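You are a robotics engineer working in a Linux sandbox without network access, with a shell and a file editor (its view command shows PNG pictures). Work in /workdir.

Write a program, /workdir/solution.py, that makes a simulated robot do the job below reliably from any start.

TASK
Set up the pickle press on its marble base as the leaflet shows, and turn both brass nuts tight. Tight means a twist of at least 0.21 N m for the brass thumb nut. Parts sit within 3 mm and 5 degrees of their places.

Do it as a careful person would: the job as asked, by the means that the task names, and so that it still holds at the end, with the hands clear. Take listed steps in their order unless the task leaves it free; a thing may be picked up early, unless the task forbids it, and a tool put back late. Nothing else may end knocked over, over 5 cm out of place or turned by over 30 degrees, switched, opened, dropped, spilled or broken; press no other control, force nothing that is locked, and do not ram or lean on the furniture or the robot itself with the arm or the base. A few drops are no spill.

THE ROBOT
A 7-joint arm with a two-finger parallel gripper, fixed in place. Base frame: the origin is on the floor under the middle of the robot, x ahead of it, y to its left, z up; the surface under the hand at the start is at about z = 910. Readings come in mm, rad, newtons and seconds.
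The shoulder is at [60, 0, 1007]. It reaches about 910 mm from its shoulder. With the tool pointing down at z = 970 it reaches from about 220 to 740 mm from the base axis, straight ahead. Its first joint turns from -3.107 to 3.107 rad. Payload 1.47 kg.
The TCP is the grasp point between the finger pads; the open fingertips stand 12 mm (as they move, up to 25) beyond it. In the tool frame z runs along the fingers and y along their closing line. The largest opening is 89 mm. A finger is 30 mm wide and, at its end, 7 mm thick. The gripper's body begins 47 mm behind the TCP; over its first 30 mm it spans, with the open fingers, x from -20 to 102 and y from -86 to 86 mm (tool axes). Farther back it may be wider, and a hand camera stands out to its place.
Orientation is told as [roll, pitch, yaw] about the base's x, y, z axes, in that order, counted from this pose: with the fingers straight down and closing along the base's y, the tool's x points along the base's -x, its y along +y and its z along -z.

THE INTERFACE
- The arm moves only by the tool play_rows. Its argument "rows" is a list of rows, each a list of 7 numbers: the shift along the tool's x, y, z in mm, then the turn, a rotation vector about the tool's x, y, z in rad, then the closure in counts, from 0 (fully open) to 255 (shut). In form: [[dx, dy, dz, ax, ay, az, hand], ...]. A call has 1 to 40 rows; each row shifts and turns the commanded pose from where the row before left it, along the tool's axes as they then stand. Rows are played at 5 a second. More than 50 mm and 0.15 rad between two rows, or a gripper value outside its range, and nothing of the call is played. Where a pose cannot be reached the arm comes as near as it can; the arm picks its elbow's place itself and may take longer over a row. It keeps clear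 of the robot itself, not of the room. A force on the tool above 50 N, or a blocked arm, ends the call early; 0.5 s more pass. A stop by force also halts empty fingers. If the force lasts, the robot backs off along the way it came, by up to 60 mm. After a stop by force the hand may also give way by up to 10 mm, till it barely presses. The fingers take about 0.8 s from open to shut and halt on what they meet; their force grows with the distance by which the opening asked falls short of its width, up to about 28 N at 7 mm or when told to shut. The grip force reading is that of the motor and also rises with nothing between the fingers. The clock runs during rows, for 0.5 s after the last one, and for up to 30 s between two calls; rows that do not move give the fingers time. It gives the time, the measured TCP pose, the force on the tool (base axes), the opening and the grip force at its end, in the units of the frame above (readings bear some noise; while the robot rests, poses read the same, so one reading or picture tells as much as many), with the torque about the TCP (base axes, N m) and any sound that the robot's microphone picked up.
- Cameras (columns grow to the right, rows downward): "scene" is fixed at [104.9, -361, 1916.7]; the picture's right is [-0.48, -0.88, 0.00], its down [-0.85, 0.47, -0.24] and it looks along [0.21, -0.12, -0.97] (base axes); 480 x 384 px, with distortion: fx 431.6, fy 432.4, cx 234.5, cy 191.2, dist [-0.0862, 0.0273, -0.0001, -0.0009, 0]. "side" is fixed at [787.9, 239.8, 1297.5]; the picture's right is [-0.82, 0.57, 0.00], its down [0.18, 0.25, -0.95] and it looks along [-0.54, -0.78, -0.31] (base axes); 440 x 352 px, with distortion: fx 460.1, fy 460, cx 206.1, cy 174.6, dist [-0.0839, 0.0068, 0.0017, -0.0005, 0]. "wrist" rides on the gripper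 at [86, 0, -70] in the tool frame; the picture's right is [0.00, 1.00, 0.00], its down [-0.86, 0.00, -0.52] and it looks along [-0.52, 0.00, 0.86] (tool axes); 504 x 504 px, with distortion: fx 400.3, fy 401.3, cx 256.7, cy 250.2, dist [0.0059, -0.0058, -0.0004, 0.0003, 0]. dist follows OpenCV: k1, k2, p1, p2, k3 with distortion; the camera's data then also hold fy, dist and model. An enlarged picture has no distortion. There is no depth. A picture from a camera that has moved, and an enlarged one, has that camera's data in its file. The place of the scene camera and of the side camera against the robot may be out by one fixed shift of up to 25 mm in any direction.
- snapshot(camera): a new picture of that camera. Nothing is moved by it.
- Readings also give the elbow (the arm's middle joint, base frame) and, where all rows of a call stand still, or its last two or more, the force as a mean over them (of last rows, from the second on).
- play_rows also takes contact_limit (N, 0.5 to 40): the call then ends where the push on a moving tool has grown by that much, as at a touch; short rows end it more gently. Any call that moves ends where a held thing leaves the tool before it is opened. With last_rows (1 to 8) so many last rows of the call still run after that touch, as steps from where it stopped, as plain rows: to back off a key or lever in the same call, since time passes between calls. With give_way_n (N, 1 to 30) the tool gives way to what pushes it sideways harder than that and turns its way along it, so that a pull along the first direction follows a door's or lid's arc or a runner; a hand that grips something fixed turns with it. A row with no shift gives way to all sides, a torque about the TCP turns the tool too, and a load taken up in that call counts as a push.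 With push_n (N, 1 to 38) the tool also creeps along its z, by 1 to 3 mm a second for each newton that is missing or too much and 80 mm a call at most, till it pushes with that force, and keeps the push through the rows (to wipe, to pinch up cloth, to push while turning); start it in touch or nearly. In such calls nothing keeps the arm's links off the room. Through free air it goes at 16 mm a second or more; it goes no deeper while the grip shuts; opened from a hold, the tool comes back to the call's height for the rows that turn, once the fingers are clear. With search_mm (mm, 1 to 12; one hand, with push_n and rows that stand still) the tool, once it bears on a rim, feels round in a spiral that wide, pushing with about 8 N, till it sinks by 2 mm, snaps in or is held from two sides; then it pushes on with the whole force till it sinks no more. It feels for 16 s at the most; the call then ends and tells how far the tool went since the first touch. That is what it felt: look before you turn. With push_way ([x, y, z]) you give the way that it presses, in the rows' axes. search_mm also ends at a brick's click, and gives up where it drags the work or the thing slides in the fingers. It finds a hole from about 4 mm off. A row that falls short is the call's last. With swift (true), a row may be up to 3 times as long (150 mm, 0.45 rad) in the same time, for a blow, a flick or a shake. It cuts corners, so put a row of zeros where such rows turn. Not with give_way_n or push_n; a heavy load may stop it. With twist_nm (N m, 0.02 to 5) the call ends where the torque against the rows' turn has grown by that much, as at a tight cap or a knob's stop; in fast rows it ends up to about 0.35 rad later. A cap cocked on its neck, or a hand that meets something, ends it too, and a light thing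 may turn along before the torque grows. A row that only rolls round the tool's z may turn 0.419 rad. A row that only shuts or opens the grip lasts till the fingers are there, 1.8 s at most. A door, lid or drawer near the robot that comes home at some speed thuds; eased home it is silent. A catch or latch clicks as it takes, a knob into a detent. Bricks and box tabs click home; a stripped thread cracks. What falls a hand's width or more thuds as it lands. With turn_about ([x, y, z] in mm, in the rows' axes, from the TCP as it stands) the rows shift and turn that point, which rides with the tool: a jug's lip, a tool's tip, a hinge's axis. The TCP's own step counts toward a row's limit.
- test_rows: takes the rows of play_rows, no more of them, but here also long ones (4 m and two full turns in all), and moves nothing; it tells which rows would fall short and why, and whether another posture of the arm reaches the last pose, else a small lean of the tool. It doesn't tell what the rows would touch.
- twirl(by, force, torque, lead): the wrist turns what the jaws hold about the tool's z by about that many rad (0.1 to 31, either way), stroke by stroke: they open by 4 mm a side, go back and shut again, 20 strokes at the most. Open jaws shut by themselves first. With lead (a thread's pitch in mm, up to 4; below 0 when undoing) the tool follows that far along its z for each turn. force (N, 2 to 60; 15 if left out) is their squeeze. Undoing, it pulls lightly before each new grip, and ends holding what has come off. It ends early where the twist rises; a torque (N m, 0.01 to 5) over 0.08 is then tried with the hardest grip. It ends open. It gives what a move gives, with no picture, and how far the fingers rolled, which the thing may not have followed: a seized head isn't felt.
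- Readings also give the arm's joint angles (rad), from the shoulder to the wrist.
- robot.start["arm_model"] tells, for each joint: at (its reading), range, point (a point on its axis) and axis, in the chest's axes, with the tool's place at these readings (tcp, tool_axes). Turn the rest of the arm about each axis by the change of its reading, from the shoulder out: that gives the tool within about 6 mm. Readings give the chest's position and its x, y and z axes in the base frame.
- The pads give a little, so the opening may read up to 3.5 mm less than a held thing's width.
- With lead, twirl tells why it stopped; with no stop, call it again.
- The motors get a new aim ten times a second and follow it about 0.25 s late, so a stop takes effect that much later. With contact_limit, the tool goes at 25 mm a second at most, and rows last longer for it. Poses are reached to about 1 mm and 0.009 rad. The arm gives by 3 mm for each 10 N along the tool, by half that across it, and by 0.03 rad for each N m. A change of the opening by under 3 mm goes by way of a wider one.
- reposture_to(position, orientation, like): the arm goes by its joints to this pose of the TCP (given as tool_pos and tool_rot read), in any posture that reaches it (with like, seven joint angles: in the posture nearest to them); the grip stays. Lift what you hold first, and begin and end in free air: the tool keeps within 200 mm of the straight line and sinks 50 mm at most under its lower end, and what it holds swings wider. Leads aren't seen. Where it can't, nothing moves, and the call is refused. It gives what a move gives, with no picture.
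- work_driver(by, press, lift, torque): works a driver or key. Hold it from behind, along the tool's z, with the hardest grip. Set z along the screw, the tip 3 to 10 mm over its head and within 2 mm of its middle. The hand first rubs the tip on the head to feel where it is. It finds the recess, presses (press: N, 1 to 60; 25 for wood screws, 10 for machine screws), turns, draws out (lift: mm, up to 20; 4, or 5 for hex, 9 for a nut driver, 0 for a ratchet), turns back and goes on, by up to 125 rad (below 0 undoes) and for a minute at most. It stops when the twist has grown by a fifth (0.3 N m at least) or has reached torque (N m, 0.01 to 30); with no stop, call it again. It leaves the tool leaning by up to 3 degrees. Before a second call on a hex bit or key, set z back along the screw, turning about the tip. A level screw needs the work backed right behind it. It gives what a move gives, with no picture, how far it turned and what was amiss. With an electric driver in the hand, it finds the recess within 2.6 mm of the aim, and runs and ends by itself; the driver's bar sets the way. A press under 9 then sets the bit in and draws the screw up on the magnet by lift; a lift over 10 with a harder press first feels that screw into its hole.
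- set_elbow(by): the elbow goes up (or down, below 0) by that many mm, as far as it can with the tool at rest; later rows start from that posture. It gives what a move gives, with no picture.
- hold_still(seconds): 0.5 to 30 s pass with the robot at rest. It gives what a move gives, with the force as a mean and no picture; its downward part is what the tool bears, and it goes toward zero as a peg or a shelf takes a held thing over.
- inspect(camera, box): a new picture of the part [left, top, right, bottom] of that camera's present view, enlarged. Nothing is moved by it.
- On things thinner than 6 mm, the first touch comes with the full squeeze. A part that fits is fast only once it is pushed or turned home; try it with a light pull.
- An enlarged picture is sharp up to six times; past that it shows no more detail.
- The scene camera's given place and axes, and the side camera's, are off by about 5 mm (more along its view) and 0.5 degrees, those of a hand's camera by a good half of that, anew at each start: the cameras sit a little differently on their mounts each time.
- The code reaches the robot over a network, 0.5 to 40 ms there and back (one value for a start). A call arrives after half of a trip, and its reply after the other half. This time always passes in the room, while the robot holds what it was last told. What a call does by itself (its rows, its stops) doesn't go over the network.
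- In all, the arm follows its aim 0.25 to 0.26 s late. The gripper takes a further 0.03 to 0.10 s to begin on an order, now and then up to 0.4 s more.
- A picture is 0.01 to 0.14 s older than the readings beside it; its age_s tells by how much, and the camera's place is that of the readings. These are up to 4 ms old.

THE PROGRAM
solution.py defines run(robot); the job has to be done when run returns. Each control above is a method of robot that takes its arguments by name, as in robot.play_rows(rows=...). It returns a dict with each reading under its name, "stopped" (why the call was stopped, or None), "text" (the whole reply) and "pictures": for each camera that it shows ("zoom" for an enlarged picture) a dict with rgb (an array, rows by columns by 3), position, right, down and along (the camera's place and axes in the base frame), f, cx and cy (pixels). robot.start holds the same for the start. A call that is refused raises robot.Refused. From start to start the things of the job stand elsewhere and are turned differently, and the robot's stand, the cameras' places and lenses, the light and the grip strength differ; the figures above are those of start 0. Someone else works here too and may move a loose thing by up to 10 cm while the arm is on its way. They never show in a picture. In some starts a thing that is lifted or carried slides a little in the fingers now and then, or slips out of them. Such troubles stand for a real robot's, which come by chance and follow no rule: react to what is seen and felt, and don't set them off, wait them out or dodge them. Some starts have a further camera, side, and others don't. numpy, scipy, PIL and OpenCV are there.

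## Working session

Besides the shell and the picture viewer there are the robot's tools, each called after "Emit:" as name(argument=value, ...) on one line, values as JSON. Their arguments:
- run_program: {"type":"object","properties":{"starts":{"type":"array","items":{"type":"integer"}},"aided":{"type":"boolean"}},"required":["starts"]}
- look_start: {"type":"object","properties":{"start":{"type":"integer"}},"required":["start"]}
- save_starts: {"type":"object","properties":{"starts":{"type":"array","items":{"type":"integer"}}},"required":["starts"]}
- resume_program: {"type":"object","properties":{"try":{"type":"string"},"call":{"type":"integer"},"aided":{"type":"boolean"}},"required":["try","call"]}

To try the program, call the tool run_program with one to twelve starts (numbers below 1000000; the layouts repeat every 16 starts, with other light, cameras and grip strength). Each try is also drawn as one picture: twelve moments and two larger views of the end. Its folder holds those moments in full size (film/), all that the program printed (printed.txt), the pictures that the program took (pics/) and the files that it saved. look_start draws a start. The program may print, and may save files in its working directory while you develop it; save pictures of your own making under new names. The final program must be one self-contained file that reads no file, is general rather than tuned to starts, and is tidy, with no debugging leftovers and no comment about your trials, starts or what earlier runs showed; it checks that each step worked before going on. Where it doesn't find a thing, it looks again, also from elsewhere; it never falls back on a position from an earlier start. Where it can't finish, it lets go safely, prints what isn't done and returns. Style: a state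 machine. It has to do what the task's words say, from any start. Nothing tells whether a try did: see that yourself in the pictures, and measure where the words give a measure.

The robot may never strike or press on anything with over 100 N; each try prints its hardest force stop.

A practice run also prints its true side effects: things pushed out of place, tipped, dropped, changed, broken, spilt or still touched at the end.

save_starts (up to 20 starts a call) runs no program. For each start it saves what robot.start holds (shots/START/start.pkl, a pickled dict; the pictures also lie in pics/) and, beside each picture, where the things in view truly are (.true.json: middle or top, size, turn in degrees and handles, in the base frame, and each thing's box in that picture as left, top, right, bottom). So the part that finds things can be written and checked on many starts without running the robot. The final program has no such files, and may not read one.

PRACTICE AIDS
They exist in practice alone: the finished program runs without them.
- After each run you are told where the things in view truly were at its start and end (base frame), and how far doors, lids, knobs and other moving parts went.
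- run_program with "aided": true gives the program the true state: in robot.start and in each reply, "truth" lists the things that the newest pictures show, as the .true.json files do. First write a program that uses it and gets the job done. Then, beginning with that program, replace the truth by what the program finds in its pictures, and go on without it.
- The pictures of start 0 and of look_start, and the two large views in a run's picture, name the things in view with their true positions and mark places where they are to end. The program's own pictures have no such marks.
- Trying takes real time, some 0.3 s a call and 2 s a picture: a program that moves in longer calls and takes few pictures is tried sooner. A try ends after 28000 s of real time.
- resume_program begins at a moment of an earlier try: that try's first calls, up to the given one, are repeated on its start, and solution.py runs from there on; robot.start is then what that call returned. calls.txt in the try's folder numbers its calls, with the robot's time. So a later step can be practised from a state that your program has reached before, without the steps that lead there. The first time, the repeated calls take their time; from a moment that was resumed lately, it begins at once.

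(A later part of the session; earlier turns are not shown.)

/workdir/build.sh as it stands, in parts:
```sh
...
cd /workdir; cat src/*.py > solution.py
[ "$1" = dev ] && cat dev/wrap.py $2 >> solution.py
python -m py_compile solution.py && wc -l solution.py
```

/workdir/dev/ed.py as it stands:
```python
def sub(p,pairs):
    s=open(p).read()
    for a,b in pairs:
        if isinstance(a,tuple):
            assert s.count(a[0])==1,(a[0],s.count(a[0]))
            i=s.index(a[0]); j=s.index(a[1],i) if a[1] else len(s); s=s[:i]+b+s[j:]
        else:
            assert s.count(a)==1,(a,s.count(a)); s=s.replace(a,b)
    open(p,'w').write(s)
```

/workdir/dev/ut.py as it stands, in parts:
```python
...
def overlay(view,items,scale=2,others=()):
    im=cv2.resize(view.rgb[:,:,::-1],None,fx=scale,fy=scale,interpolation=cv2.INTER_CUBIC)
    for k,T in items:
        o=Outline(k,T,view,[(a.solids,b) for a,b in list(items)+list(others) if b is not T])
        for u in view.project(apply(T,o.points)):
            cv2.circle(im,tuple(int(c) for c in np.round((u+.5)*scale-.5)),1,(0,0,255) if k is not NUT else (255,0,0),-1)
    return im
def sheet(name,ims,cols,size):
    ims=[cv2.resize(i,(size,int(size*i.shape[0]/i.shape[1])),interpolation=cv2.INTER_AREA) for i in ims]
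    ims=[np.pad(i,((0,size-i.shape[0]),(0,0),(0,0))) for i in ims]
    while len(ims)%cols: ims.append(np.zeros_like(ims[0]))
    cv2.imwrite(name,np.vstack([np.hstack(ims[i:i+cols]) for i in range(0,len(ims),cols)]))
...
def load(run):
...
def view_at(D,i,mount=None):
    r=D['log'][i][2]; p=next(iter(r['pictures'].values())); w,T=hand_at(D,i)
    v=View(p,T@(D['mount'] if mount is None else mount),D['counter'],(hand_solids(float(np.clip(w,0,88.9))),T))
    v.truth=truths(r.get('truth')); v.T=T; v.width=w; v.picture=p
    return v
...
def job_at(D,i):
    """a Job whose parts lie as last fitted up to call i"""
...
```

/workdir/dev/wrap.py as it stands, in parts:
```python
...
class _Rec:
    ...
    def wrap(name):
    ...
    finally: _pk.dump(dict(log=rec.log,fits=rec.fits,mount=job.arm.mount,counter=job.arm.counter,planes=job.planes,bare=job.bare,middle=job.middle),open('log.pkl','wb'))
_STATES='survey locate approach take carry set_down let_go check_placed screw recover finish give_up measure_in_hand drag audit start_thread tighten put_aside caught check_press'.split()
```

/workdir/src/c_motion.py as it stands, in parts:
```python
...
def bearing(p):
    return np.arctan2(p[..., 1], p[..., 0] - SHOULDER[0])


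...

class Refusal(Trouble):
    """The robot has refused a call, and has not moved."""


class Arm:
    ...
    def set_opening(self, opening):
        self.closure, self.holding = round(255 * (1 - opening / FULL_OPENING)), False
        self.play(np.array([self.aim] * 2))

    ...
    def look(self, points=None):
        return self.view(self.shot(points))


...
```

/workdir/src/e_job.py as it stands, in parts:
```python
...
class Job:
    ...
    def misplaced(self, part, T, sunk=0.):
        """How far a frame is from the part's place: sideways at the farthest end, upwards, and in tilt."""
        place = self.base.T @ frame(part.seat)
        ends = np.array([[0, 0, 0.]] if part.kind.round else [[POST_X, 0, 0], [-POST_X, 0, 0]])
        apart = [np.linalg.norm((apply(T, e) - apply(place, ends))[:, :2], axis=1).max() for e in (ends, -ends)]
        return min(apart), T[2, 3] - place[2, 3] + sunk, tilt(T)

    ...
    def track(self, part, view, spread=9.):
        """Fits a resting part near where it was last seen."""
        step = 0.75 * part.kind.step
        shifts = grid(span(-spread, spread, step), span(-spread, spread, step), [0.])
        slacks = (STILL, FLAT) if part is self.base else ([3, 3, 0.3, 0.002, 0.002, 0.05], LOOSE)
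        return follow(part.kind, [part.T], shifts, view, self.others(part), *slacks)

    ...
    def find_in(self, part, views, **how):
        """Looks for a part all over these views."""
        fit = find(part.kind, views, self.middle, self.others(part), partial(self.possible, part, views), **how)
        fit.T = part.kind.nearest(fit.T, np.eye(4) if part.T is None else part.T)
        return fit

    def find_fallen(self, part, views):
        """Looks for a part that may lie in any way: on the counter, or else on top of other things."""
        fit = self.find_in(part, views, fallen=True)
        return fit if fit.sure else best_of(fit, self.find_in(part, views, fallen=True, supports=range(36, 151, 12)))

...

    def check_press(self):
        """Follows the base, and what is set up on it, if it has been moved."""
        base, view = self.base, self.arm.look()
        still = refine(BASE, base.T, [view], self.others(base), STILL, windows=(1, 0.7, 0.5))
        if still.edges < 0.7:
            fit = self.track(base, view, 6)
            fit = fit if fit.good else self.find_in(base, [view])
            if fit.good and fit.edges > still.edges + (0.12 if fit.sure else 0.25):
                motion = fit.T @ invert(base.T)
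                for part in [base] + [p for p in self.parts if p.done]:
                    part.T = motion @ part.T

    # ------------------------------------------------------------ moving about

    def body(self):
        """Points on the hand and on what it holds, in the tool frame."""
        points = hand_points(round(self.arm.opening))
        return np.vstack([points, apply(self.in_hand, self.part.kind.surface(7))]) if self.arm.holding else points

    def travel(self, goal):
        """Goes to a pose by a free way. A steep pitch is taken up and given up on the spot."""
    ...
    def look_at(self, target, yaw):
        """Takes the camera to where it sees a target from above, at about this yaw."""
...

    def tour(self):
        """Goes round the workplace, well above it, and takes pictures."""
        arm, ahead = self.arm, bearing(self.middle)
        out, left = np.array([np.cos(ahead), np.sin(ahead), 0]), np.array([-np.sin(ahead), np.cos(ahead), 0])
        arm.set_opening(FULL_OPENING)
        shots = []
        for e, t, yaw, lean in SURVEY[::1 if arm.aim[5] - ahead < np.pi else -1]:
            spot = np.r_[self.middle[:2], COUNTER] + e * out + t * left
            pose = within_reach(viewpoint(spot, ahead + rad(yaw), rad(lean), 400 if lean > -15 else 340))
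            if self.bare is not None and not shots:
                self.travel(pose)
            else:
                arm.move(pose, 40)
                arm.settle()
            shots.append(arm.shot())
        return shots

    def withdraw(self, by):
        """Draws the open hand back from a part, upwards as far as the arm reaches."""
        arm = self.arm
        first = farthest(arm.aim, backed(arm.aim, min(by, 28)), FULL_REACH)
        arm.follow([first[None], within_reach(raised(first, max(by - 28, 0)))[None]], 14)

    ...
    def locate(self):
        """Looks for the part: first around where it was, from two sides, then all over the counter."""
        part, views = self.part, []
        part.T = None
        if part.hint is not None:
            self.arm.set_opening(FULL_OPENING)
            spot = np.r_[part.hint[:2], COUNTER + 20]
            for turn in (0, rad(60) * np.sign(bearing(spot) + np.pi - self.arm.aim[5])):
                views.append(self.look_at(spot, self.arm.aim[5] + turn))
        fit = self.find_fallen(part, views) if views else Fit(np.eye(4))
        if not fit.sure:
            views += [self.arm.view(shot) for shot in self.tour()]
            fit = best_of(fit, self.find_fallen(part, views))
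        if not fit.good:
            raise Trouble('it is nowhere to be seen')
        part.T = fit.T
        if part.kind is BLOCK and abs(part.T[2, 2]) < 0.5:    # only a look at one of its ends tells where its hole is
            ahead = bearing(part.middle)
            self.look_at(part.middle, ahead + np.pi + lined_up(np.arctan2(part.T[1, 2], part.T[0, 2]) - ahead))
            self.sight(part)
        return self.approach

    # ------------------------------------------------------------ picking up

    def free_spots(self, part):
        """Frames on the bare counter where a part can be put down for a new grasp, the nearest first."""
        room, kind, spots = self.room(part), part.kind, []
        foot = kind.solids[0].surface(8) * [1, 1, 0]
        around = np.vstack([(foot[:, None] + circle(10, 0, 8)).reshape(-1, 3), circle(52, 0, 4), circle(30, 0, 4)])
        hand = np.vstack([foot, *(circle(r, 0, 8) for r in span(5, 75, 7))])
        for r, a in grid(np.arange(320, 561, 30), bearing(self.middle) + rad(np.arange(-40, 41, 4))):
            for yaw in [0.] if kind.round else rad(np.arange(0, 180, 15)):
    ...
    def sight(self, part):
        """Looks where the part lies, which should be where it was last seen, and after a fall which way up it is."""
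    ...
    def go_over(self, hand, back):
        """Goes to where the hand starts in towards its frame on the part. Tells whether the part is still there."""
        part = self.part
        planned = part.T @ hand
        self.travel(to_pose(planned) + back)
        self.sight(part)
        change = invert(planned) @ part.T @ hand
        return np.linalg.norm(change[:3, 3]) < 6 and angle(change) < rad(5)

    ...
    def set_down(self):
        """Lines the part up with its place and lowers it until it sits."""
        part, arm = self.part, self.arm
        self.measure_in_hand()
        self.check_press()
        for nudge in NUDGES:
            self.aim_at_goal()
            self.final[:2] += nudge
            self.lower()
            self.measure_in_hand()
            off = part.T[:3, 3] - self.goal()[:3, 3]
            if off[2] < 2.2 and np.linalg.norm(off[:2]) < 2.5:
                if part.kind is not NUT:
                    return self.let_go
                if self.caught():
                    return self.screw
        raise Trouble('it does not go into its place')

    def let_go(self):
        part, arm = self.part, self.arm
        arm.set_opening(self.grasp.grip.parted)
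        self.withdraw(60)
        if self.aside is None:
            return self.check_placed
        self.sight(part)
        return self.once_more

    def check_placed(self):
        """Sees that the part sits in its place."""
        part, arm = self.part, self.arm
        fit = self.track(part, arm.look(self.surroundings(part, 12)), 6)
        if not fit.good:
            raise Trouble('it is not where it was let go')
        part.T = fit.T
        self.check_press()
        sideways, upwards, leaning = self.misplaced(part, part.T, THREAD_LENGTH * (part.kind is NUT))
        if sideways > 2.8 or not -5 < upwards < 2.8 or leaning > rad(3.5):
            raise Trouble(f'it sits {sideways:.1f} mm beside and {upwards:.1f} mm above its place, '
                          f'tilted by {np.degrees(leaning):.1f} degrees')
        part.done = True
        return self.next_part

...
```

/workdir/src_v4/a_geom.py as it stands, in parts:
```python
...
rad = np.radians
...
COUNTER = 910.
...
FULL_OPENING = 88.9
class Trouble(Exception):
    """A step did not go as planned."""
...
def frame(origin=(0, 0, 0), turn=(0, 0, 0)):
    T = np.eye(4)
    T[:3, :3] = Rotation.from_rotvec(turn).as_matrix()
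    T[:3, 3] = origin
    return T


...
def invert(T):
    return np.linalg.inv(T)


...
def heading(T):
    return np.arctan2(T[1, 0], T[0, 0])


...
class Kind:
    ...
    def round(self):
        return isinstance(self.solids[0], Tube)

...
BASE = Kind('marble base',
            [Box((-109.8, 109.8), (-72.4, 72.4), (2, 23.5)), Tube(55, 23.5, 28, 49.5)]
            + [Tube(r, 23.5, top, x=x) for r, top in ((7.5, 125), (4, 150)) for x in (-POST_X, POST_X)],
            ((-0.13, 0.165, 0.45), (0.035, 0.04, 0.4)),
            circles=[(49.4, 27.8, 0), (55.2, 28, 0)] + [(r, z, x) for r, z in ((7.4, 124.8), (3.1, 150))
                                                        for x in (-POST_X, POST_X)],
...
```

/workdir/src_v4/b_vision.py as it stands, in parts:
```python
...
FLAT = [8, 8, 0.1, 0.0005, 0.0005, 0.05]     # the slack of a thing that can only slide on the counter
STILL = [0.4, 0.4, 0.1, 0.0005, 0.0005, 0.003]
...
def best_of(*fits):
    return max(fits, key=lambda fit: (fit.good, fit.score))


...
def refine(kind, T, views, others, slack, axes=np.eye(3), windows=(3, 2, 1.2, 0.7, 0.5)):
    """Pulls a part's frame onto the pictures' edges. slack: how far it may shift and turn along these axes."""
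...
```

```bash
cd /workdir && cat src/b_vision.py | sed -n 1,330p
```

```text
# ---------------------------------------------------------------- pictures

def sample(image, uv):
    uv = np.asarray(uv, np.float32).reshape(-1, uv.shape[-2], 2)
    return cv2.remap(image, uv, None, cv2.INTER_LINEAR, borderMode=cv2.BORDER_CONSTANT)


def log_colour(rgb):
    c = np.log(cv2.GaussianBlur(rgb.astype(np.float32), (0, 0), 0.9) + 6)
    return np.dstack([c[..., 0] - c[..., 1], c[..., 2] - c[..., 1], c[..., 1]])


def counter_colour(pictures):
    """A camera's colour of the speckled counter, against which all other colours are told."""
    speckled = []
    for picture in pictures:
        c = log_colour(picture['rgb'])
        detail = np.abs(c[..., 2] - cv2.GaussianBlur(c[..., 2], (0, 0), 3))
        busy = cv2.medianBlur(np.uint8(np.clip(detail * 600, 0, 255)), 21)
        speckled.append(c[(busy >= np.percentile(busy, 70)) & (c[..., 0] > 0.1) & (c[..., 2] > 3.3)])
    return np.median(np.vstack(speckled), 0)


def told_frame(picture):
    """The frame of a camera as its picture's data give it."""
    camera = np.eye(4)
    camera[:3] = np.stack([picture[k] for k in ('right', 'down', 'along', 'position')], 1)
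    return camera


class View:
    """A picture with its camera's geometry, the counter's colour in it, and the hand (solids, frame) that it shows."""

    def __init__(self, picture, camera, counter=None, hand=None):
        self.rgb, self.counter, self.hand = picture['rgb'], counter, hand
        self.axes, self.eye = camera[:3, :3], camera[:3, 3]
        self.K = np.array([[picture['f'], 0, picture['cx']], [0, picture.get('fy', picture['f']), picture['cy']],
                           [0, 0, 1]], float)
        self.dist = np.array(picture.get('dist', np.zeros(5)), float)
        self.cache = {}

    def project(self, points):
        c = (points - self.eye) @ self.axes
        depth = np.maximum(c[..., 2], 1.)
        x, y = np.clip(c[..., 0] / depth, -1.2, 1.2), np.clip(c[..., 1] / depth, -1.2, 1.2)
        if self.dist.any():
            k1, k2, p1, p2, k3 = self.dist
            r = x * x + y * y
            gain = 1 + r * (k1 + r * (k2 + r * k3))
            x, y = x * gain + 2 * p1 * x * y + p2 * (r + 2 * x * x), y * gain + p1 * (r + 2 * y * y) + 2 * p2 * x * y
        return np.stack([x * self.K[0, 0] + self.K[0, 2], y * self.K[1, 1] + self.K[1, 2]], -1)

    def sweep(self, image, points, shifts):
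        """An image's values where the points appear, for each of these shifts of them."""
        c, s = np.float32((points - self.eye) @ self.axes).T, np.float32(shifts @ self.axes).T
        uv = np.float32(self.project(points)).T
        depth, f = np.maximum(c[2] + s[2, :, None], 1), np.float32(self.K.diagonal())
        u, v = ((f[i] * c[i] + f[i] * s[i, :, None]) / depth + (uv[i] - f[i] * c[i] / c[2]) for i in (0, 1))
        return cv2.remap(image, u, v, cv2.INTER_LINEAR, borderMode=cv2.BORDER_CONSTANT)

    def rays(self, uv):
        flat = cv2.undistortPoints(np.float64(uv).reshape(-1, 1, 2), self.K, self.dist).reshape(-1, 2)
        return unit(np.c_[flat, np.ones(len(flat))] @ self.axes.T)

    def on_counter(self, uv):
        rays = self.rays(uv)
        return self.eye + rays * ((COUNTER - self.eye[2]) / rays[:, 2:])

    def pixel(self, point):
        """The size of a pixel at this point."""
        return max((point - self.eye) @ self.axes[:, 2], 30) / self.K[0, 0]

    def frames(self, points, border=3):
        uv = self.project(points)
        return ((uv > border) & (uv < np.array(self.rgb.shape[1::-1]) - 1 - border)).all(-1)

    def sees(self, points, own, others):
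        """Which points lie in the picture and are hidden neither by their own part nor by others."""
        seen = self.frames(points)

        def hide(solids, T, starts, ways, steps, margin):
            local = apply(invert(T), starts[seen, None] + ways[seen, None] * steps[:, None])
            seen[seen] = ~np.any([(s.distance(local) < margin).any(1) for s in solids], 0)

        ways, steps = unit(self.eye - points), np.r_[1.5:30:1.5, 30:200:4]
        steps = steps[steps < np.linalg.norm(self.eye - points, axis=1).mean()]
        hide(*own, points, ways, steps, -0.4)
        for solids, T in others:
            hide(solids, T, points, ways, steps[1:], 0.8)
        if self.hand:
            far = min(np.linalg.norm(self.eye - points, axis=1).min(), 150)
            hide(*self.hand, np.broadcast_to(self.eye, points.shape), -ways, np.arange(55, far, 3.), 1.)
            hide(*self.hand, points, ways, steps[1:20], 0.8)
        return seen

    def likeness(self, kind, tolerance):
        """How well each pixel's colour fits the part, from 0 to 1."""
        if (kind, tolerance) not in self.cache:
            mean, spread = np.float32(kind.colour)
            misfit = (((log_colour(self.rgb) - self.counter - mean) / spread / tolerance) ** 2).sum(-1)
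            self.cache[kind, tolerance] = np.float32(1 / (1 + misfit ** 3))
        return self.cache[kind, tolerance]

    def edge_field(self, blur):
        """Each pixel's edge direction as a doubled angle, scaled by the squared contrast, and that contrast."""
        blur = 0.7 * 1.3 ** max(0, round(np.log(blur / 0.7) / np.log(1.3)))
        if blur not in self.cache:
            r, g, b = cv2.split(cv2.GaussianBlur(self.rgb.astype(np.float32), (0, 0), blur))
            level = cv2.GaussianBlur(r + g + b, (0, 0), 4 * blur + 4) / 3 + 15
            image = np.dstack([(r + g + b) / 3, 1.5 * (r - g), 1.5 * (b - g)])
            gy, gx = np.gradient(image, axis=(0, 1)) * (np.float32(2.5 * np.hypot(blur, 1)) / level[..., None])
            self.cache[blur] = np.dstack([a.sum(-1) for a in (gx * gx - gy * gy, 2 * gx * gy, gx * gx + gy * gy)])
        return self.cache[blur]


class Outline:
    """The edges and the coloured skin that a part shows in one view, in the part's frame."""

    def __init__(self, kind, T, view, others, thin=1):
        self.kind, self.view = kind, view
        points, along = (a[::thin] for a in kind.edges(apply(invert(T), view.eye)))
        skin = kind.solids[0].surface(kind.step * 3)
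        skin = skin[::max(1, len(skin) * thin // 400)]
        seen = view.sees(apply(T, np.vstack([points, skin])), (kind.solids, T), others)
        self.points, self.along = points[seen[:len(points)]], along[seen[:len(points)]]
        self.skin = skin[seen[len(points):]]
        self.pixel = view.pixel(apply(T, UP * kind.height / 2))

    def placed(self, T):
        """The edge points, the directions across the edges, and those directions in the picture as doubled angles."""
        points = apply(T, self.points)
        across = unit(np.cross(points - self.view.eye, self.along @ T[:3, :3].T))
        t = unit(self.view.project(points + self.along @ T[:3, :3].T * 0.2) - self.view.project(points))
        return points, across, np.c_[t[:, 1] ** 2 - t[:, 0] ** 2, -2 * t[:, 0] * t[:, 1]]

    def colour(self, T, shifts):
        if not len(self.skin):
            return np.zeros(len(shifts))
        return self.view.sweep(self.view.likeness(self.kind, 3.2), apply(T, self.skin), shifts).mean(1)

    def rough_scores(self, T, shifts, blur):
        """How well the part fits the picture at each of these shifts."""
        points, _, angle = self.placed(T)
        (cos, sin), f = np.float32(angle).T, self.view.sweep(self.view.edge_field(blur / self.pixel), points, shifts)
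        return ((f[..., 0] * cos + f[..., 1] * sin) / (f[..., 2] + 0.01)).mean(1) + 0.5 * self.colour(T, shifts)

    def nearest_edges(self, T, window):
        """For each edge point: how far across lies the picture's edge, and how clear it is (0 to 1)."""
        points, across, angle = self.placed(T)
        window = max(window, 1.5 * self.pixel)
        offsets = np.linspace(-1.5 * window, 1.5 * window, 31)
        f = sample(self.view.edge_field(max(window / 6, 0.1) / self.pixel),
                   self.view.project(points[:, None] + across[:, None] * offsets[:, None]))
        strength = np.sqrt(np.maximum((f[..., :2] * angle[:, None]).sum(-1), 0))
        left, middle, right = strength[:, :-2], strength[:, 1:-1], strength[:, 2:]
        peaks = middle >= np.maximum(left, right)
        worth = peaks * middle / (middle + 0.1) * np.exp(-0.5 * (offsets[1:-1] / window) ** 2)
        at = np.arange(len(points)), worth.argmax(1)
        shift = 0.5 * (left[at] - right[at]) / np.minimum(left[at] - 2 * middle[at] + right[at], -1e-6)
        found = offsets[1:-1][at[1]] + np.clip(shift, -1, 1) * (offsets[1] - offsets[0])
        return points, across, found, (worth[at] > 0) * middle[at] ** 2 / (middle[at] ** 2 + 0.05 ** 2)


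FLAT = [8, 8, 0.1, 0.0005, 0.0005, 0.05]     # the slack of a thing that can only slide on the counter
STILL = [0.4, 0.4, 0.1, 0.0005, 0.0005, 0.003]
LOOSE = [5, 5, 3, 0.02, 0.02, 0.05]


@dataclass
class Fit:
    T: np.ndarray
    edges: float = 0.            # share of the part's visible edges that the pictures show
    colour: float = 0.           # share of its visible skin that has its colour
    size: int = 1                # how many points of its edges are visible

    @property
    def bonus(self):
        return 0.5 * min(self.colour, 0.8)

    @property
    def score(self):
        return self.edges + self.bonus

    @property
    def merit(self):
        """The score by which different stances compare: the one that explains more of the picture is better."""
        return self.edges + 0.27 * np.log(self.size)

    @property
    def good(self):
        return self.edges > (0.6 if self.colour > 0.15 else 0.76)

    @property
    def sure(self):
        return self.good and self.edges > 0.73


def best_of(*fits):
    return max(fits, key=lambda fit: (fit.good, fit.score))


def outlines(kind, T, views, others, thin=1):
    return [o for o in (Outline(kind, T, v, others, thin) for v in views) if len(o.points) * thin >= 24]


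def refine(kind, T, views, others, slack, axes=np.eye(3), windows=(3, 2, 1.2, 0.7, 0.5)):
    """Pulls a part's frame onto the pictures' edges. slack: how far it may shift and turn along these axes."""
    moved, shown = np.zeros(6), []
    for i, window in enumerate(windows):
        if i in (0, 2):
            shown = outlines(kind, T, views, others)
        if not shown:
            return Fit(T)
        middle = apply(T, UP * kind.height / 2)
        points, across, found, clear = map(np.concatenate, zip(*[o.nearest_edges(T, window) for o in shown]))
        noise = np.concatenate([np.full(len(o.points), np.hypot(0.15, 0.6 * o.pixel)) for o in shown])
        J = np.c_[across @ axes, np.cross(points - middle, across) @ axes]
        prior, step = 1 / np.square(slack), np.zeros(6)
        for _ in range(5):
            weight = 0.1 * clear / noise ** 2 / (1 + ((found - J @ step) / np.maximum(noise, window / 4)) ** 2)
            step = np.linalg.solve((J.T * weight) @ J + np.diag(prior), (J.T * weight) @ found - prior * moved)
        moved += step
        T = frame(middle + axes @ step[:3], axes @ step[3:]) @ frame(-middle) @ T
    hits = clear / (1 + ((found - J @ step) / (2.5 * noise)) ** 4)
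    colour = np.average([o.colour(T, np.zeros((1, 3)))[0] for o in shown], weights=[len(o.points) for o in shown])
    return Fit(T, hits.sum() / (len(hits) + 8), colour, len(hits))


def search(kind, seeds, shifts, views, others, slack, axes=np.eye(3)):
    """Tries each seed frame at each shift, and refines the most promising ones."""
    tried = []
    for T in seeds:
        shown = outlines(kind, T, views, others, thin=2)
        if shown:
            scores = np.average([o.rough_scores(T, shifts, 0.45 * kind.step) for o in shown], 0,
                                [len(o.points) for o in shown])
            for _ in range(4 if len(seeds) == 1 else 2 if len(seeds) < 9 else 1):
                peak = scores.argmax()
                tried.append((scores[peak], frame(shifts[peak]) @ T))
                scores[np.linalg.norm(shifts - shifts[peak], axis=1) < 1.6 * kind.step] = -1
    tried.sort(key=lambda t: -t[0])
    fits = [refine(kind, T, views, others, slack, axes) for score, T in tried[:5 + len(seeds) // 8]
            if score > 0.6 * tried[0][0]]
    return max(fits, key=lambda fit: fit.merit + fit.bonus, default=Fit(seeds[0]))


def follow(kind, guesses, shifts, view, others, tight, slack, axes=np.eye(3)):
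    """Fits a part near the first of these frames, within the tight slack unless the picture speaks against that."""
    def refined(T):
        return refine(kind, T, [view], others, slack, axes)

    still = refine(kind, guesses[0], [view], others, tight, axes)
    if still.edges > 0.87:
        return still
    best = best_of(search(kind, guesses[:1], shifts, [view], others, slack, axes), *map(refined, guesses))
    nearer = 2.5 * unit(view.eye - best.T[:3, 3])    # depth is the hardest to tell
    for step in () if kind is BASE else (nearer, -nearer):
        while (other := refined(frame(step) @ best.T)).score > best.score + 0.01:
            best = other
    return best if best.score > still.score + 0.04 else still


def stances(kind, yaw, fallen):
    """Families of turns (yaw, pitch, roll) in which a part may rest, each with whether it then lies askew."""
    if kind.round:
        around = np.arange(0, 360, 15)
        families = [([(0, 0, 0)], False), ([(0, 180, 0)], False), (grid(around, [90], [0]), False),
                    (grid(around[::2], [12, 25, 40], [0]), True), (grid(around[::2], [62, 118, 141, 162], [0]), True)]
    else:
        families = [(grid([-3, -1, 1, 3], [0], [0]), False), (grid([-3, -1, 1, 3], [0], [90]), False),
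                    (grid([-4, 0, 4], [-24, -16, -10, -5, 0, 5, 10, 16, 24], [-25, 0, 25, 90]), True)]
    return [(rad(turns) + [yaw, 0, 0], askew) for turns, askew in families[:None if fallen else 1]]


def resting(kind, turn, spot, support):
    """The frame of a part that rests, so turned, on a surface, with its middle over the spot."""
    T = frame(turn=Rotation.from_euler('ZYX', turn).as_rotvec())
    lowest = 0. if kind is BASE else apply(T, kind.surface(6))[:, 2].min()
    return frame(np.r_[spot - apply(T, UP * kind.height / 2)[:2], support - lowest]) @ T


def candidates(kind, views, middle, supports):
    """Spots around middle where the pictures show a patch of the part's colour and size: (spot, yaw, support)."""
    cell, body = 3., kind.solids[0]
    xs = np.arange(-560, 561, cell)
    cells = grid(middle[0] + xs, middle[1] + xs, [0.]).reshape(len(xs), len(xs), 3)
    near = np.arange(-int(kind.radius / cell) - 5, int(kind.radius / cell) + 6) * cell
    top = body.surface(6)[:, 2].max()
    yaws = [0.] if kind.round else rad(np.arange(0, 180, 6))
    best = np.full(cells.shape[:2], -1.)
    which = np.zeros(cells.shape[:2] + (2,))
    for support in COUNTER + np.array(supports):
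        points = cells + UP * (support + top - 3)
        shown = [v.frames(points) for v in views]
        likeness = sum(sample(v.likeness(kind, 2.2), v.project(points)) for v in views) / (np.sum(shown, 0) + 0.3)
        for yaw in yaws:
            local = apply(frame(turn=UP * -yaw), grid(near, near, [0.])).reshape(len(near), len(near), 3)
            d = np.hypot(*local.T[:2]) - body.outer if kind.round else body.distance(local + UP * top / 2)
            inside, around = d < -1, (d > 4) & (d < 14)
            response = cv2.filter2D(np.float32(likeness), -1, inside / inside.sum() - 0.8 * around / around.sum())
            which[response > best] = yaw, support
            best = np.maximum(best, response)
    peaks = np.argwhere((best == ndimage.maximum_filter(best, 11)) & (best > 0.06))
    peaks = sorted(map(tuple, peaks), key=lambda at: -best[at])[:8]
    return [(cells[at][:2], *which[at]) for at in peaks]


def clearest(views, point, count):
    """The views that show a point largest."""
    showing = [v for v in views if v.sees(point[None], ([], np.eye(4)), [])[0] and v.frames(point, 25)]
    return sorted(showing, key=lambda v: np.linalg.norm(v.eye - point))[:count]


def find(kind, views, middle, others, possible, fallen=False, supports=(0, 12, 22)):
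    """The best fit of a part anywhere in these views.

    possible: tells whether its middle can be at a point; fallen: whether it may lie in any way;
    supports: the heights above the counter on which it may rest.
    """
    spots = candidates(kind, views, middle, [0] if kind is BASE else supports)
    spots = [(spot, yaw, support) for spot, yaw, support in spots if possible(np.r_[spot, support + kind.height / 2])]
    reach = (51, 9) if kind is BAR else (21, 21) if kind.radius > 44 else (9, 9)
    shifts = grid(*[span(-r, r, 0.75 * kind.step) for r in reach], [0.])
    best = Fit(np.eye(4))
    for spot, yaw, support in spots[:3 if fallen else 5]:
        near = clearest(views, np.r_[spot, support + kind.height / 2], 3 if fallen else 4)
        sight = np.mean([unit(v.eye - np.r_[spot, support]) for v in near] + [UP * 1e-3], 0)
        levels = [0.] if kind is BASE else span(0, 24, 4) - min(support - COUNTER, 12 if support > COUNTER + 24 else 24)
        tried = (apply(frame(turn=UP * yaw), shifts) + np.outer(levels, sight / sight[2])[:, None]).reshape(-1, 3)
```

```bash
cd /workdir && cat > dev/t22.py <<'E'
exec(open('/workdir/dev/ut.py').read())
D=load('038_start119'); L=D['log']
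job=job_at(D,144); v=view_at(D,145)
Ts=[T for n,w,name,T,e,c in D['fits'] if n==145]
oth=[(p.kind,p.T) for p in job.parts]
ims=[overlay(v,[(BASE,T)],2,oth) for T in Ts]
sheet('/tmp/a.png',ims,2,900)
E
python3 dev/t22.py; sed -n 95,225p src/a_geom.py
```

```text
    def surface(self, step):
        rings = [(r, z) for r in span(self.inner, self.outer, step) for z in (self.low, self.high)]
        rings += [(r, z) for r in (self.inner, self.outer) if r for z in span(self.low, self.high, step)[1:-1]]
        return np.vstack([circle(max(r - self.slope * (self.high - z), 0), z, step, self.x) for r, z in rings])


class Box:
    def __init__(self, xs, ys, zs):
        self.low, self.high = np.sort(np.array([xs, ys, zs], float)).T

    def distance(self, p):
        d = np.maximum(self.low - p, p - self.high)
        return np.maximum(d[..., 0], np.maximum(d[..., 1], d[..., 2]))

    def surface(self, step):
        p = grid(*[span(a, b, step) for a, b in zip(self.low, self.high)])
        return p[self.distance(p) > -1e-6]

    def edges(self):
        corners = grid(*zip(self.low, self.high))
        return [(a, b) for a in corners for b in corners if (a < b).sum() == 1 and (a <= b).all()]


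def tip_length(opening):
    """How far the fingertips stand beyond the TCP."""
    return np.sqrt(55 ** 2 - (35.465 - (FULL_OPENING - opening) / 2) ** 2) - 30.04


def hand_solids(opening):
    """The fingers, the gripper's body, the camera and the wrist, in the tool frame."""
    y, tip = opening / 2, tip_length(opening)
    solids = [Box((-20, 20), (-54, 54), (-80, -47)), Box((-40, 40), (-54, 54), (-165, -80)),
              Box((-62, -40), (-25, 25), (-137, -93)), Box((40, 72), (-12, 12), (-135, -70)),
              Box((72, 104), (-16, 16), (-100, -53)), Tube(52, -290, -165)]
    for s in (-1, 1):
        solids += [Box((-15, 15), (s * y, s * (y + 7)), (tip - 40, tip)),
                   Box((-8, 8), (s * (y + 7), s * (y + 13.5)), (tip - 40, tip - 9)),
                   Box((-16, 16), (s * y, s * (y + 27)), (tip - 55, tip - 36)),
                   Box((-20, 20), (s * y, s * min(y + 50, 86)), (-75, tip - 55))]
    return solids


# ---------------------------------------------------------------- the parts

@dataclass(eq=False)
class Kind:
    """Shape and look of a part."""
    name: str
    solids: list                 # the first one bears the part's colour
    colour: tuple                # mean and spread of log(R/G), log(B/G) and brightness, against the counter
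    circles: list = ()           # visible round edges: radius, z, x
    bead: tuple = ()             # a rolled rim: its radius, its z and half its thickness
    limbs: list = ()             # round sides seen in outline: radius and z at both ends, x
    step: float = 2.             # distance between points along its edges

    @property
    def round(self):
        return isinstance(self.solids[0], Tube)

    @property
    def height(self):
        return self.surface(6)[:, 2].max()

    @property
    def radius(self):
        return np.linalg.norm(self.surface(6)[:, :2], axis=1).max()

    @lru_cache(maxsize=None)
    def surface(self, step):
        points = np.vstack([s.surface(step) for s in self.solids])
        return points[np.min([s.distance(points) for s in self.solids], 0) > -0.01]

    def nearest(self, T, other):
        """Of the frames in which the part looks as it does at T, the one most like the other."""
        turn = invert(T) @ other
        spin = np.arctan2(turn[1, 0] - turn[0, 1], turn[0, 0] + turn[1, 1])
        return T @ frame(turn=UP * (spin if self.round else np.pi * np.round(spin / np.pi)))

    def edges(self, eye):
        """Points on the part's edges and the edges' directions, for a camera at eye (part frame)."""
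        points, along = [], []
        for r, z, x in self.circles:
            points.append(circle(r, z, min(self.step, r / 5), x))
            along.append(np.cross(UP, points[-1] - [x, 0, z]) / r)
        for side in (1, -1) if self.bead else ():
            core = circle(*self.bead[:2], self.step)
            along.append(unit(np.cross(UP, core)))
            points.append(core + side * self.bead[2] * unit(np.cross(along[-1], core - eye)))
        lines = [] if self.round else self.solids[0].edges()
        for r0, z0, r1, z1, x in self.limbs:
            grazing = (r0 + (r1 - r0) * (eye[2] - z0) / (z1 - z0)) / max(np.hypot(eye[0] - x, eye[1]), 1e-3)
            if grazing < 0.95:
                for a in np.arctan2(eye[1], eye[0] - x) + np.array([-1, 1]) * np.arccos(grazing):
                    lines.append([np.array([x + r * np.cos(a), r * np.sin(a), z]) for r, z in ((r0, z0), (r1, z1))])
        for a, b in lines:
            length = np.linalg.norm(b - a)
            points.append(a + np.outer(span(1, length - 1, self.step), b - a) / length)
            along.append(np.tile((b - a) / length, (len(points[-1]), 1)))
        return np.vstack(points), np.vstack(along)


POST_X = 86.
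WOOD = ((0.15, -0.235, 0.1), (0.045, 0.06, 0.3))
BASE = Kind('marble base',
            [Box((-109.8, 109.8), (-72.4, 72.4), (2, 23.5)), Tube(55, 23.5, 28, 49.5)]
            + [Tube(r, 23.5, top, x=x) for r, top in ((7.5, 125), (4, 150)) for x in (-POST_X, POST_X)],
            ((-0.13, 0.165, 0.45), (0.035, 0.04, 0.4)),
            circles=[(49.4, 27.8, 0), (55.2, 28, 0)] + [(r, z, x) for r, z in ((7.4, 124.8), (3.1, 150))
                                                        for x in (-POST_X, POST_X)],
            limbs=[(*limb, x) for limb in ((7.45, 26, 7.45, 124), (3.95, 126, 3.95, 148)) for x in (-POST_X, POST_X)],
            step=4)
DISH = Kind('drip dish', [Tube(62.5, 4.7, 9.2, 49), Tube(48, 0, 4.7), Tube(65, 4.7, 24, 62, taper=2.7)],
            ((-0.37, 0.42, 0.), (0.11, 0.09, 0.55)),
            circles=[(59.8, 11.6, 0), (48.9, 9.7, 0), (47, 5.2, 0), (62.1, 5.2, 0)], bead=(63.1, 23.6, 1.5), step=3)
BASKET = Kind('cucumber basket', [Tube(43, 40, 44), Tube(45.1, 0, 66, 43.4), Tube(44, 0, 40)],
              ((-0.24, -0.2, 0.5), (0.045, 0.09, 0.4)),
              circles=[(45.7, 1.5, 0), (44.3, 43.6, 0)], bead=(44.95, 65.9, 1.4),
              limbs=[(45.7, 2, 45.7, 62, 0)], step=2.5)
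PLATE = Kind('pressing plate', [Tube(42, 0, 11), Tube(10, 11, 37)], WOOD,
             circles=[(41.9, 10.7, 0), (42, 1.7, 0), (40.5, 0, 0), (8, 37, 0)], limbs=[(10, 13, 10, 33, 0)])
BLOCK = Kind('pressing block', [Tube(21, 28, 40), Tube(21, 0, 28, 11)],
             ((-0.46, -0.15, -0.2), (0.09, 0.07, 0.45)),
             circles=[(20.7, 39.3, 0), (20.8, 0.3, 0), (12.6, 0, 0), (10.6, 2, 0)],
             limbs=[(21, 2, 21, 38, 0)], step=1.5)
BAR = Kind('cross bar', [Box((-107.8, 107.8), (-15.9, 15.9), (0.2, 17.9))], WOOD,
           circles=[(4.95, z, x) for z in (0.2, 17.9) for x in (-POST_X, POST_X)], step=3)
NUT = Kind('thumb nut', [Tube(15, 6, 16, 4.2), Tube(9, 0, 6, 4.2)],
           ((0.19, -0.84, 0.), (0.1, 0.19, 0.6)),
           circles=[(14.65, 16, 0), (4.5, 16, 0), (14.75, 6.1, 0), (8.6, 0, 0), (4.3, 0, 0), (9, 5.9, 0)],
           limbs=[(14.9, 7, 14.9, 15, 0), (9, 0.5, 9, 6, 0)], step=1.2)
```

View /tmp/a.png

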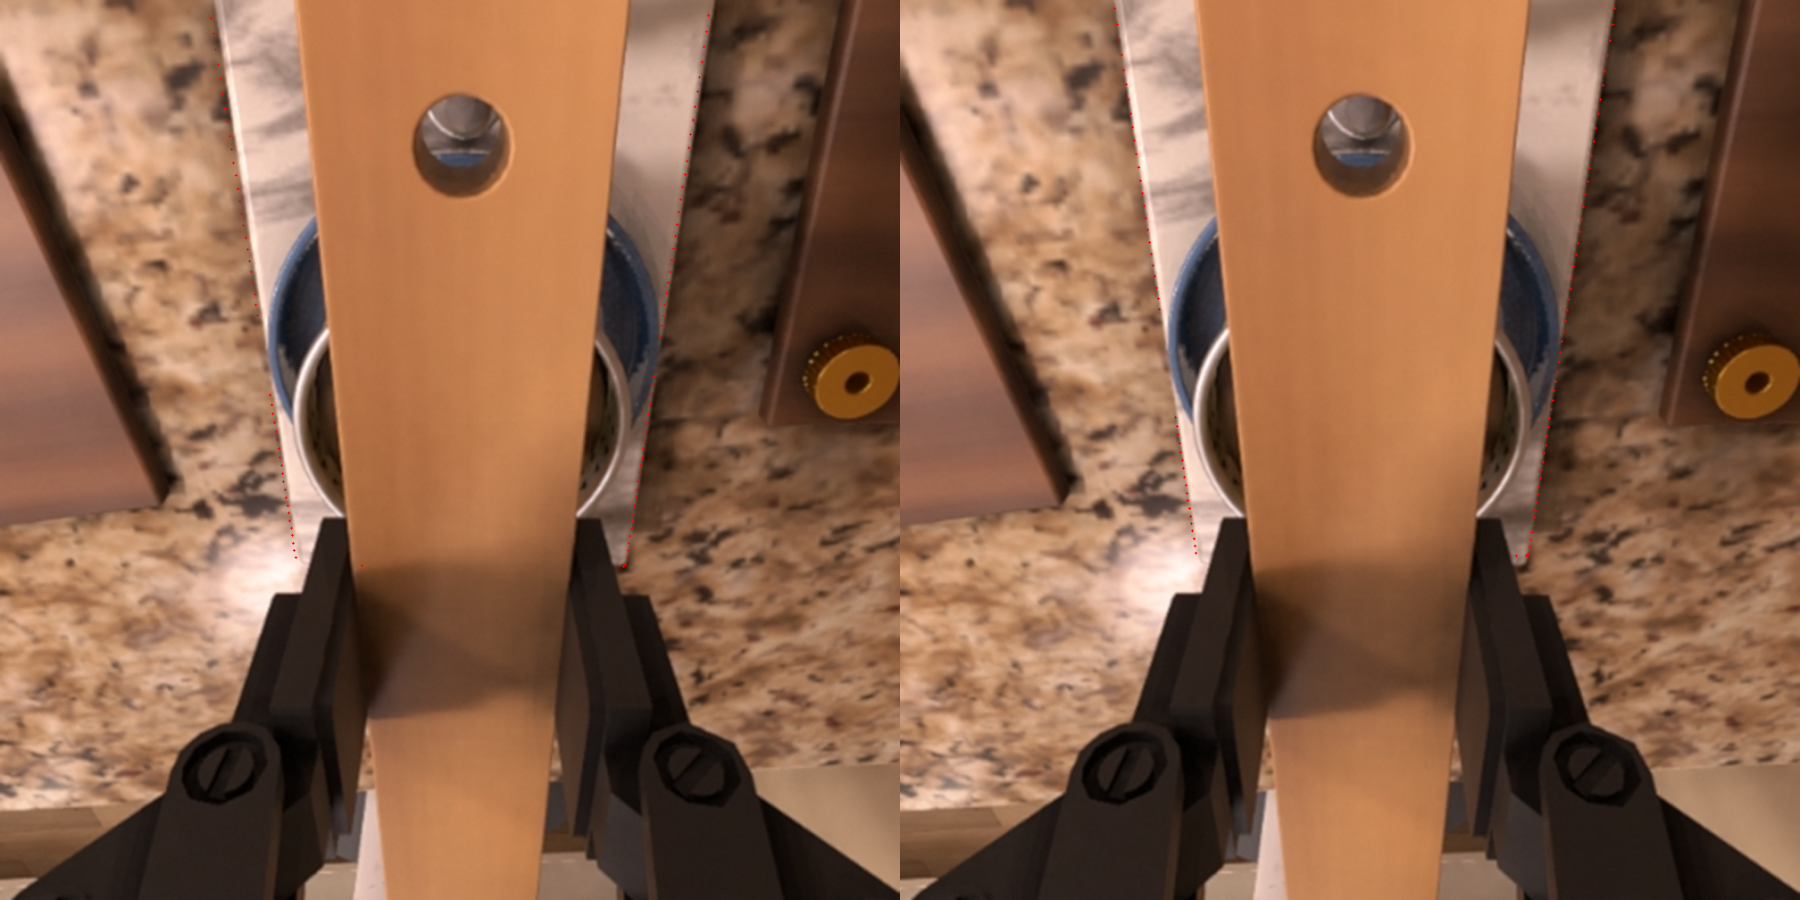

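```bash
cd /workdir && cat > /tmp/e3.py <<'E'
exec(open('dev/ed.py').read())
sub('src/c_motion.py',[
('''class Refusal(Trouble):''','''class Misfit(Trouble):
    """A part has not got to its place, which may be elsewhere than it was seen."""


class Refusal(Trouble):'''),
])
sub('src/e_job.py',[
(("    def check_press(self):","    # ------------------------------------------------------------ moving about"),'''    def shift_press(self, T):
        """Notes a new frame of the base, and with it of what is set up on it."""
        motion = T @ invert(self.base.T)
        for part in [self.base] + [p for p in self.parts if p.done]:
            part.T = motion @ part.T

    def check_press(self):
        """Follows the base if it has been moved, by no more than the picture demands."""
        base, view, others = self.base, self.arm.look(), self.others(self.base)
        still = refine(BASE, base.T, [view], others, STILL, windows=(1, 0.7, 0.5))
        if still.edges < 0.7:
            near, far = refine(BASE, base.T, [view], others, NUDGED), self.track(base, view, 6)
            far = far if far.good else self.find_in(base, [view])
            fit = far if far.edges > near.edges + 0.15 else near
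            if fit.good and fit.edges > still.edges + (0.12 if fit.sure else 0.25):
                self.shift_press(fit.T)

'''),
('''    def tour(self):''','''    def two_looks(self, point):
        """Views from two sides of the place under a point."""
        arm, spot = self.arm, np.r_[point[:2], COUNTER + 20]
        arm.set_opening(FULL_OPENING)
        first = self.look_at(spot, arm.aim[5])
        return [first, self.look_at(spot, arm.aim[5] + rad(60) * np.sign(bearing(spot) + np.pi - arm.aim[5]))]

    def tour(self):'''),
(("        part, views = self.part, []\n","        fit = self.find_fallen(part, views) if views"),'''        part, self.part.T = self.part, None
        views = [] if part.hint is None else self.two_looks(part.hint)
'''),
('''    # ------------------------------------------------------------ picking up
''','''    def review(self):
        """Finds the base anew, after a part has missed its place."""
        base, self.trouble = self.base, None
        views = self.two_looks(base.middle)
        fit = best_of(refine(BASE, base.T, views, self.others(base), FLAT), self.find_in(base, views))
        if fit.good:
            self.shift_press(fit.T)
        return self.approach

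    # ------------------------------------------------------------ picking up
'''),
("raise Trouble('it does not go into its place')","raise Misfit('it does not go into its place')"),
('''            raise Trouble(f'it sits {sideways:.1f} mm beside and {upwards:.1f} mm above its place, '
                          f'tilted''','''            raise Misfit(f'it sits {sideways:.1f} mm beside and {upwards:.1f} mm above its place, '
                         f'tilted'''),
('''        self.sight(part)
        return self.once_more

    def check_placed''','''        self.sight(part)
        return self.review if isinstance(self.trouble, Misfit) else self.once_more

    def check_placed'''),
('''        self.withdraw(60)
        return self.approach if isinstance''','''        self.withdraw(60)
        if isinstance(self.trouble, Misfit):
            return self.review
        return self.approach if isinstance'''),
])
sub('src/b_vision.py',[("STILL = [0.4,","NUDGED = [1.5, 1.5, 0.1, 0.0005, 0.0005, 0.015]\nSTILL = [0.4,")])
sub('dev/wrap.py',[("'survey locate ","'survey review locate ")])
sub('src/e_job.py',[("        part, self.part.T = self.part, None\n","        part = self.part\n        part.T = None\n"),("        base, self.trouble = self.base, None\n","        base = self.base\n        self.trouble = None\n")])
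E
python3 /tmp/e3.py; awk 'length>120' src/*.py
cat > dev/t23.py <<'E'
# replays every check_press of some runs
exec(open('/workdir/dev/ut.py').read())
for run in sys.argv[1:]:
    D=load(run); L=D['log']; out=[]
    B=[T for n,w,name,T,e,c in D['fits'] if name=='marble base' and w=='refine'][0]
    for n,w,name,T,e,c in D['fits']:
        if name!='marble base' or w!='refine' or n<36 or e>=0.7 or n>300: continue
        job=job_at(D,n); job.base.T=B.copy(); v=view_at(D,n); job.arm.look=lambda *a: v
        still=refine(BASE,B,[v],job.others(job.base),STILL,windows=(1,.7,.5)); near=refine(BASE,B,[v],job.others(job.base),NUDGED)
        job.check_press(); d=invert(B)@job.base.T
        print(run,n,f'still {still.edges:.2f} near {near.edges:.2f} size {near.size}',(invert(B)@near.T)[:2,3],'->',d[:2,3],round(np.degrees(heading(d)),2),flush=True)
E
(python3 dev/t23.py 038_start11{6,7,9} 038_start12{0,2,3} 035_start107 > /tmp/o1.txt & python3 dev/t23.py 038_start12{4,5,6,7,8,9} 035_start102 > /tmp/o2.txt; wait); cat /tmp/o1.txt /tmp/o2.txt
```

```text
038_start116 47 still 0.60 near 0.60 size 156 [ 0.55 -0.57] -> [-0.  0.] -0.0
038_start116 56 still 0.61 near 0.68 size 160 [-0.03 -0.88] -> [-0.  0.] -0.0
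038_start117 47 still 0.64 near 0.64 size 167 [ 0.24 -0.18] -> [-0. -0.] -0.0
038_start117 56 still 0.64 near 0.63 size 182 [ 0.14 -0.38] -> [-0. -0.] -0.0
038_start119 73 still 0.61 near 0.65 size 128 [ 0.77 -0.25] -> [ 0. -0.] -0.0
038_start119 145 still 0.43 near 0.76 size 97 [ 0.48 -1.25] -> [ 0.48 -1.25] -0.25
038_start120 47 still 0.64 near 0.69 size 161 [ 1.05 -0.46] -> [-0.  0.] 0.0
038_start120 56 still 0.62 near 0.72 size 160 [-0.23 -0.91] -> [-0.  0.] 0.0
038_start120 143 still 0.56 near 0.57 size 108 [-0.68 -0.82] -> [-0.  0.] 0.0
038_start122 47 still 0.66 near 0.73 size 160 [ 0.4 -0.9] -> [-0.  0.] 0.0
038_start122 56 still 0.66 near 0.70 size 160 [ 0.04 -1.06] -> [-0.  0.] 0.0
038_start123 47 still 0.67 near 0.71 size 158 [ 1.05 -0.48] -> [-0. -0.] -0.0
038_start123 56 still 0.65 near 0.72 size 162 [-0.38 -0.7 ] -> [-0. -0.] -0.0
035_start107 47 still 0.61 near 0.62 size 165 [ 0.54 -0.54] -> [0. 0.] 0.0
035_start107 56 still 0.62 near 0.64 size 179 [-0.84 -0.61] -> [0. 0.] 0.0
038_start125 47 still 0.64 near 0.64 size 162 [-0.08 -0.43] -> [0. 0.] 0.0
038_start125 56 still 0.57 near 0.55 size 147 [-0.04 -0.32] -> [0. 0.] 0.0
038_start126 56 still 0.52 near 0.63 size 185 [-0.07 -0.95] -> [0. 0.] -0.0
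038_start126 143 still 0.64 near 0.62 size 108 [-0.17 -0.13] -> [0. 0.] -0.0
038_start127 46 still 0.59 near 0.70 size 163 [-0.35  0.97] -> [0. 0.] 0.0
038_start127 55 still 0.66 near 0.74 size 156 [0.08 0.95] -> [0. 0.] 0.0
038_start127 142 still 0.65 near 0.63 size 109 [ 0.61 -0.19] -> [0. 0.] 0.0
038_start128 47 still 0.52 near 0.68 size 166 [ 0.43 -1.16] -> [ 0. -0.] 0.0
038_start128 56 still 0.60 near 0.62 size 152 [ 0.06 -0.9 ] -> [ 0. -0.] 0.0
038_start129 47 still 0.69 near 0.68 size 167 [ 0.81 -0.56] -> [-0.  0.] 0.0
038_start129 56 still 0.61 near 0.79 size 160 [-0.36 -0.87] -> [-0.36 -0.87] -0.12
038_start129 163 still 0.79 near 0.78 size 103 [-0.45  0.24] -> [-0.  0.] 0.0
038_start129 209 still 0.73 near 0.76 size 111 [-0.64  0.53] -> [-0.  0.] 0.0
035_start102 155 still 0.68 near 0.70 size 106 [-0.53  0.04] -> [0. 0.] -0.0
```

```bash
cd /workdir && cat > /tmp/e4.py <<'E'
exec(open('dev/ed.py').read())
sub('src/e_job.py',[
('''            if fit.good and fit.edges > still.edges + (0.12 if fit.sure else 0.25):
''','''            clearer = fit.good and fit.edges > still.edges + (0.12 if fit.sure else 0.25)
            if clearer and self.misplaced(base, fit.T)[0] > 2:
''')])
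E
python3 /tmp/e4.py
cat > dev/wrong_base.py <<'E'
def _main(job):
    job.shift_press(job.base.T@frame([6,0,0]))
    job.screw=lambda: None
    job.run()
E
python3 dev/mk.py 038_start119 130 "" dev/wrong_base.py
```

```text
1849 solution.py
[('drip dish', np.True_), ('cucumber basket', np.True_), ('pressing plate', np.True_), ('pressing block', np.True_), ('cross bar', np.False_), ('thumb nut', np.False_), ('thumb nut', np.False_)]
```

Emit:
resume_program(try="038_start119", call=130)

```text
start 119: the program ran to its end; ended at 360 s after 125 calls; force stops 0; side effects: pp nut1 is still touched; picture: runs/039_start119/film.png
truly, at the start (base frame, mm): press base middle [341.0, -396.0, 985.0], turned 130.0 degrees; drip dish middle [583.0, -269.0, 934.0], turned -132.0 degrees; cucumber basket middle [458.0, -236.0, 955.0], turned -132.0 degrees; wooden pressing plate middle [296.0, -603.0, 940.0], turned -138.0 degrees; green pressing block middle [236.0, -543.0, 942.0], turned -138.0 degrees; cross bar middle [179.0, -619.0, 939.0], turned -48.0 degrees; brass thumb nut middle [217.0, -474.0, 930.0], turned -138.0 degrees; brass thumb nut middle [171.0, -516.0, 930.0], turned -138.0 degrees; blender plug middle [-53.0, -491.0, 1060.0], turned 135.0 degrees; bar board middle [226.0, -577.0, 920.0], turned -138.0 degrees
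truly, at the end (base frame, mm): press base middle [341.0, -396.0, 985.0], turned 130.0 degrees; drip dish middle [341.0, -396.0, 946.0], turned -135.0 degrees; cucumber basket middle [341.0, -395.0, 972.0], turned -137.0 degrees; wooden pressing plate middle [342.0, -395.0, 1001.0], turned -143.0 degrees; green pressing block middle [342.0, -395.0, 1014.0], turned -144.0 degrees; cross bar middle [342.0, -397.0, 1044.0], turned -50.0 degrees; brass thumb nut middle [396.0, -462.0, 1067.0], turned -141.0 degrees; brass thumb nut middle [171.0, -516.0, 930.0], turned -138.0 degrees; pickle press leaflet middle [544.0, -544.0, 1055.0], turned -135.0 degrees; bar board middle [226.0, -577.0, 920.0], turned -138.0 degrees; dish board middle [525.0, -255.0, 916.0], turned -132.0 degrees; wine glass middle [410.0, -789.0, 1032.0], turned -135.0 degrees; bowl cupboard drawer middle [237.0, -413.0, 786.0], slid to 0.0 (shut 0.0, open 475.0); cancel button middle [736.0, -476.0, 987.0], slid to -0.0 (shut 0.0, open 2.0); browning dial middle [733.0, -473.0, 948.0], turned to 0.0 degrees (shut 0.0, open 250.0); blender cord middle [153.0, -694.0, 925.0]
truly, parts that move: bowl cupboard drawer slides from 0 (shut) to 475 (open) mm: 0 at the start, 0 to 0 on the way, 0 at the end; cancel button slides from 0 (shut) to 2 (open) mm: -0 at the start, -0 to -0 on the way, -0 at the end; browning dial turns from 0 (shut) to 250 (open) degrees: 0 at the start, 0 to 0 on the way, 0 at the end; toaster lever slides from 0 (shut) to 48 (open) mm: -0 at the start, -0 to -0 on the way, -0 at the end
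cross bar: it does not go into its place
```

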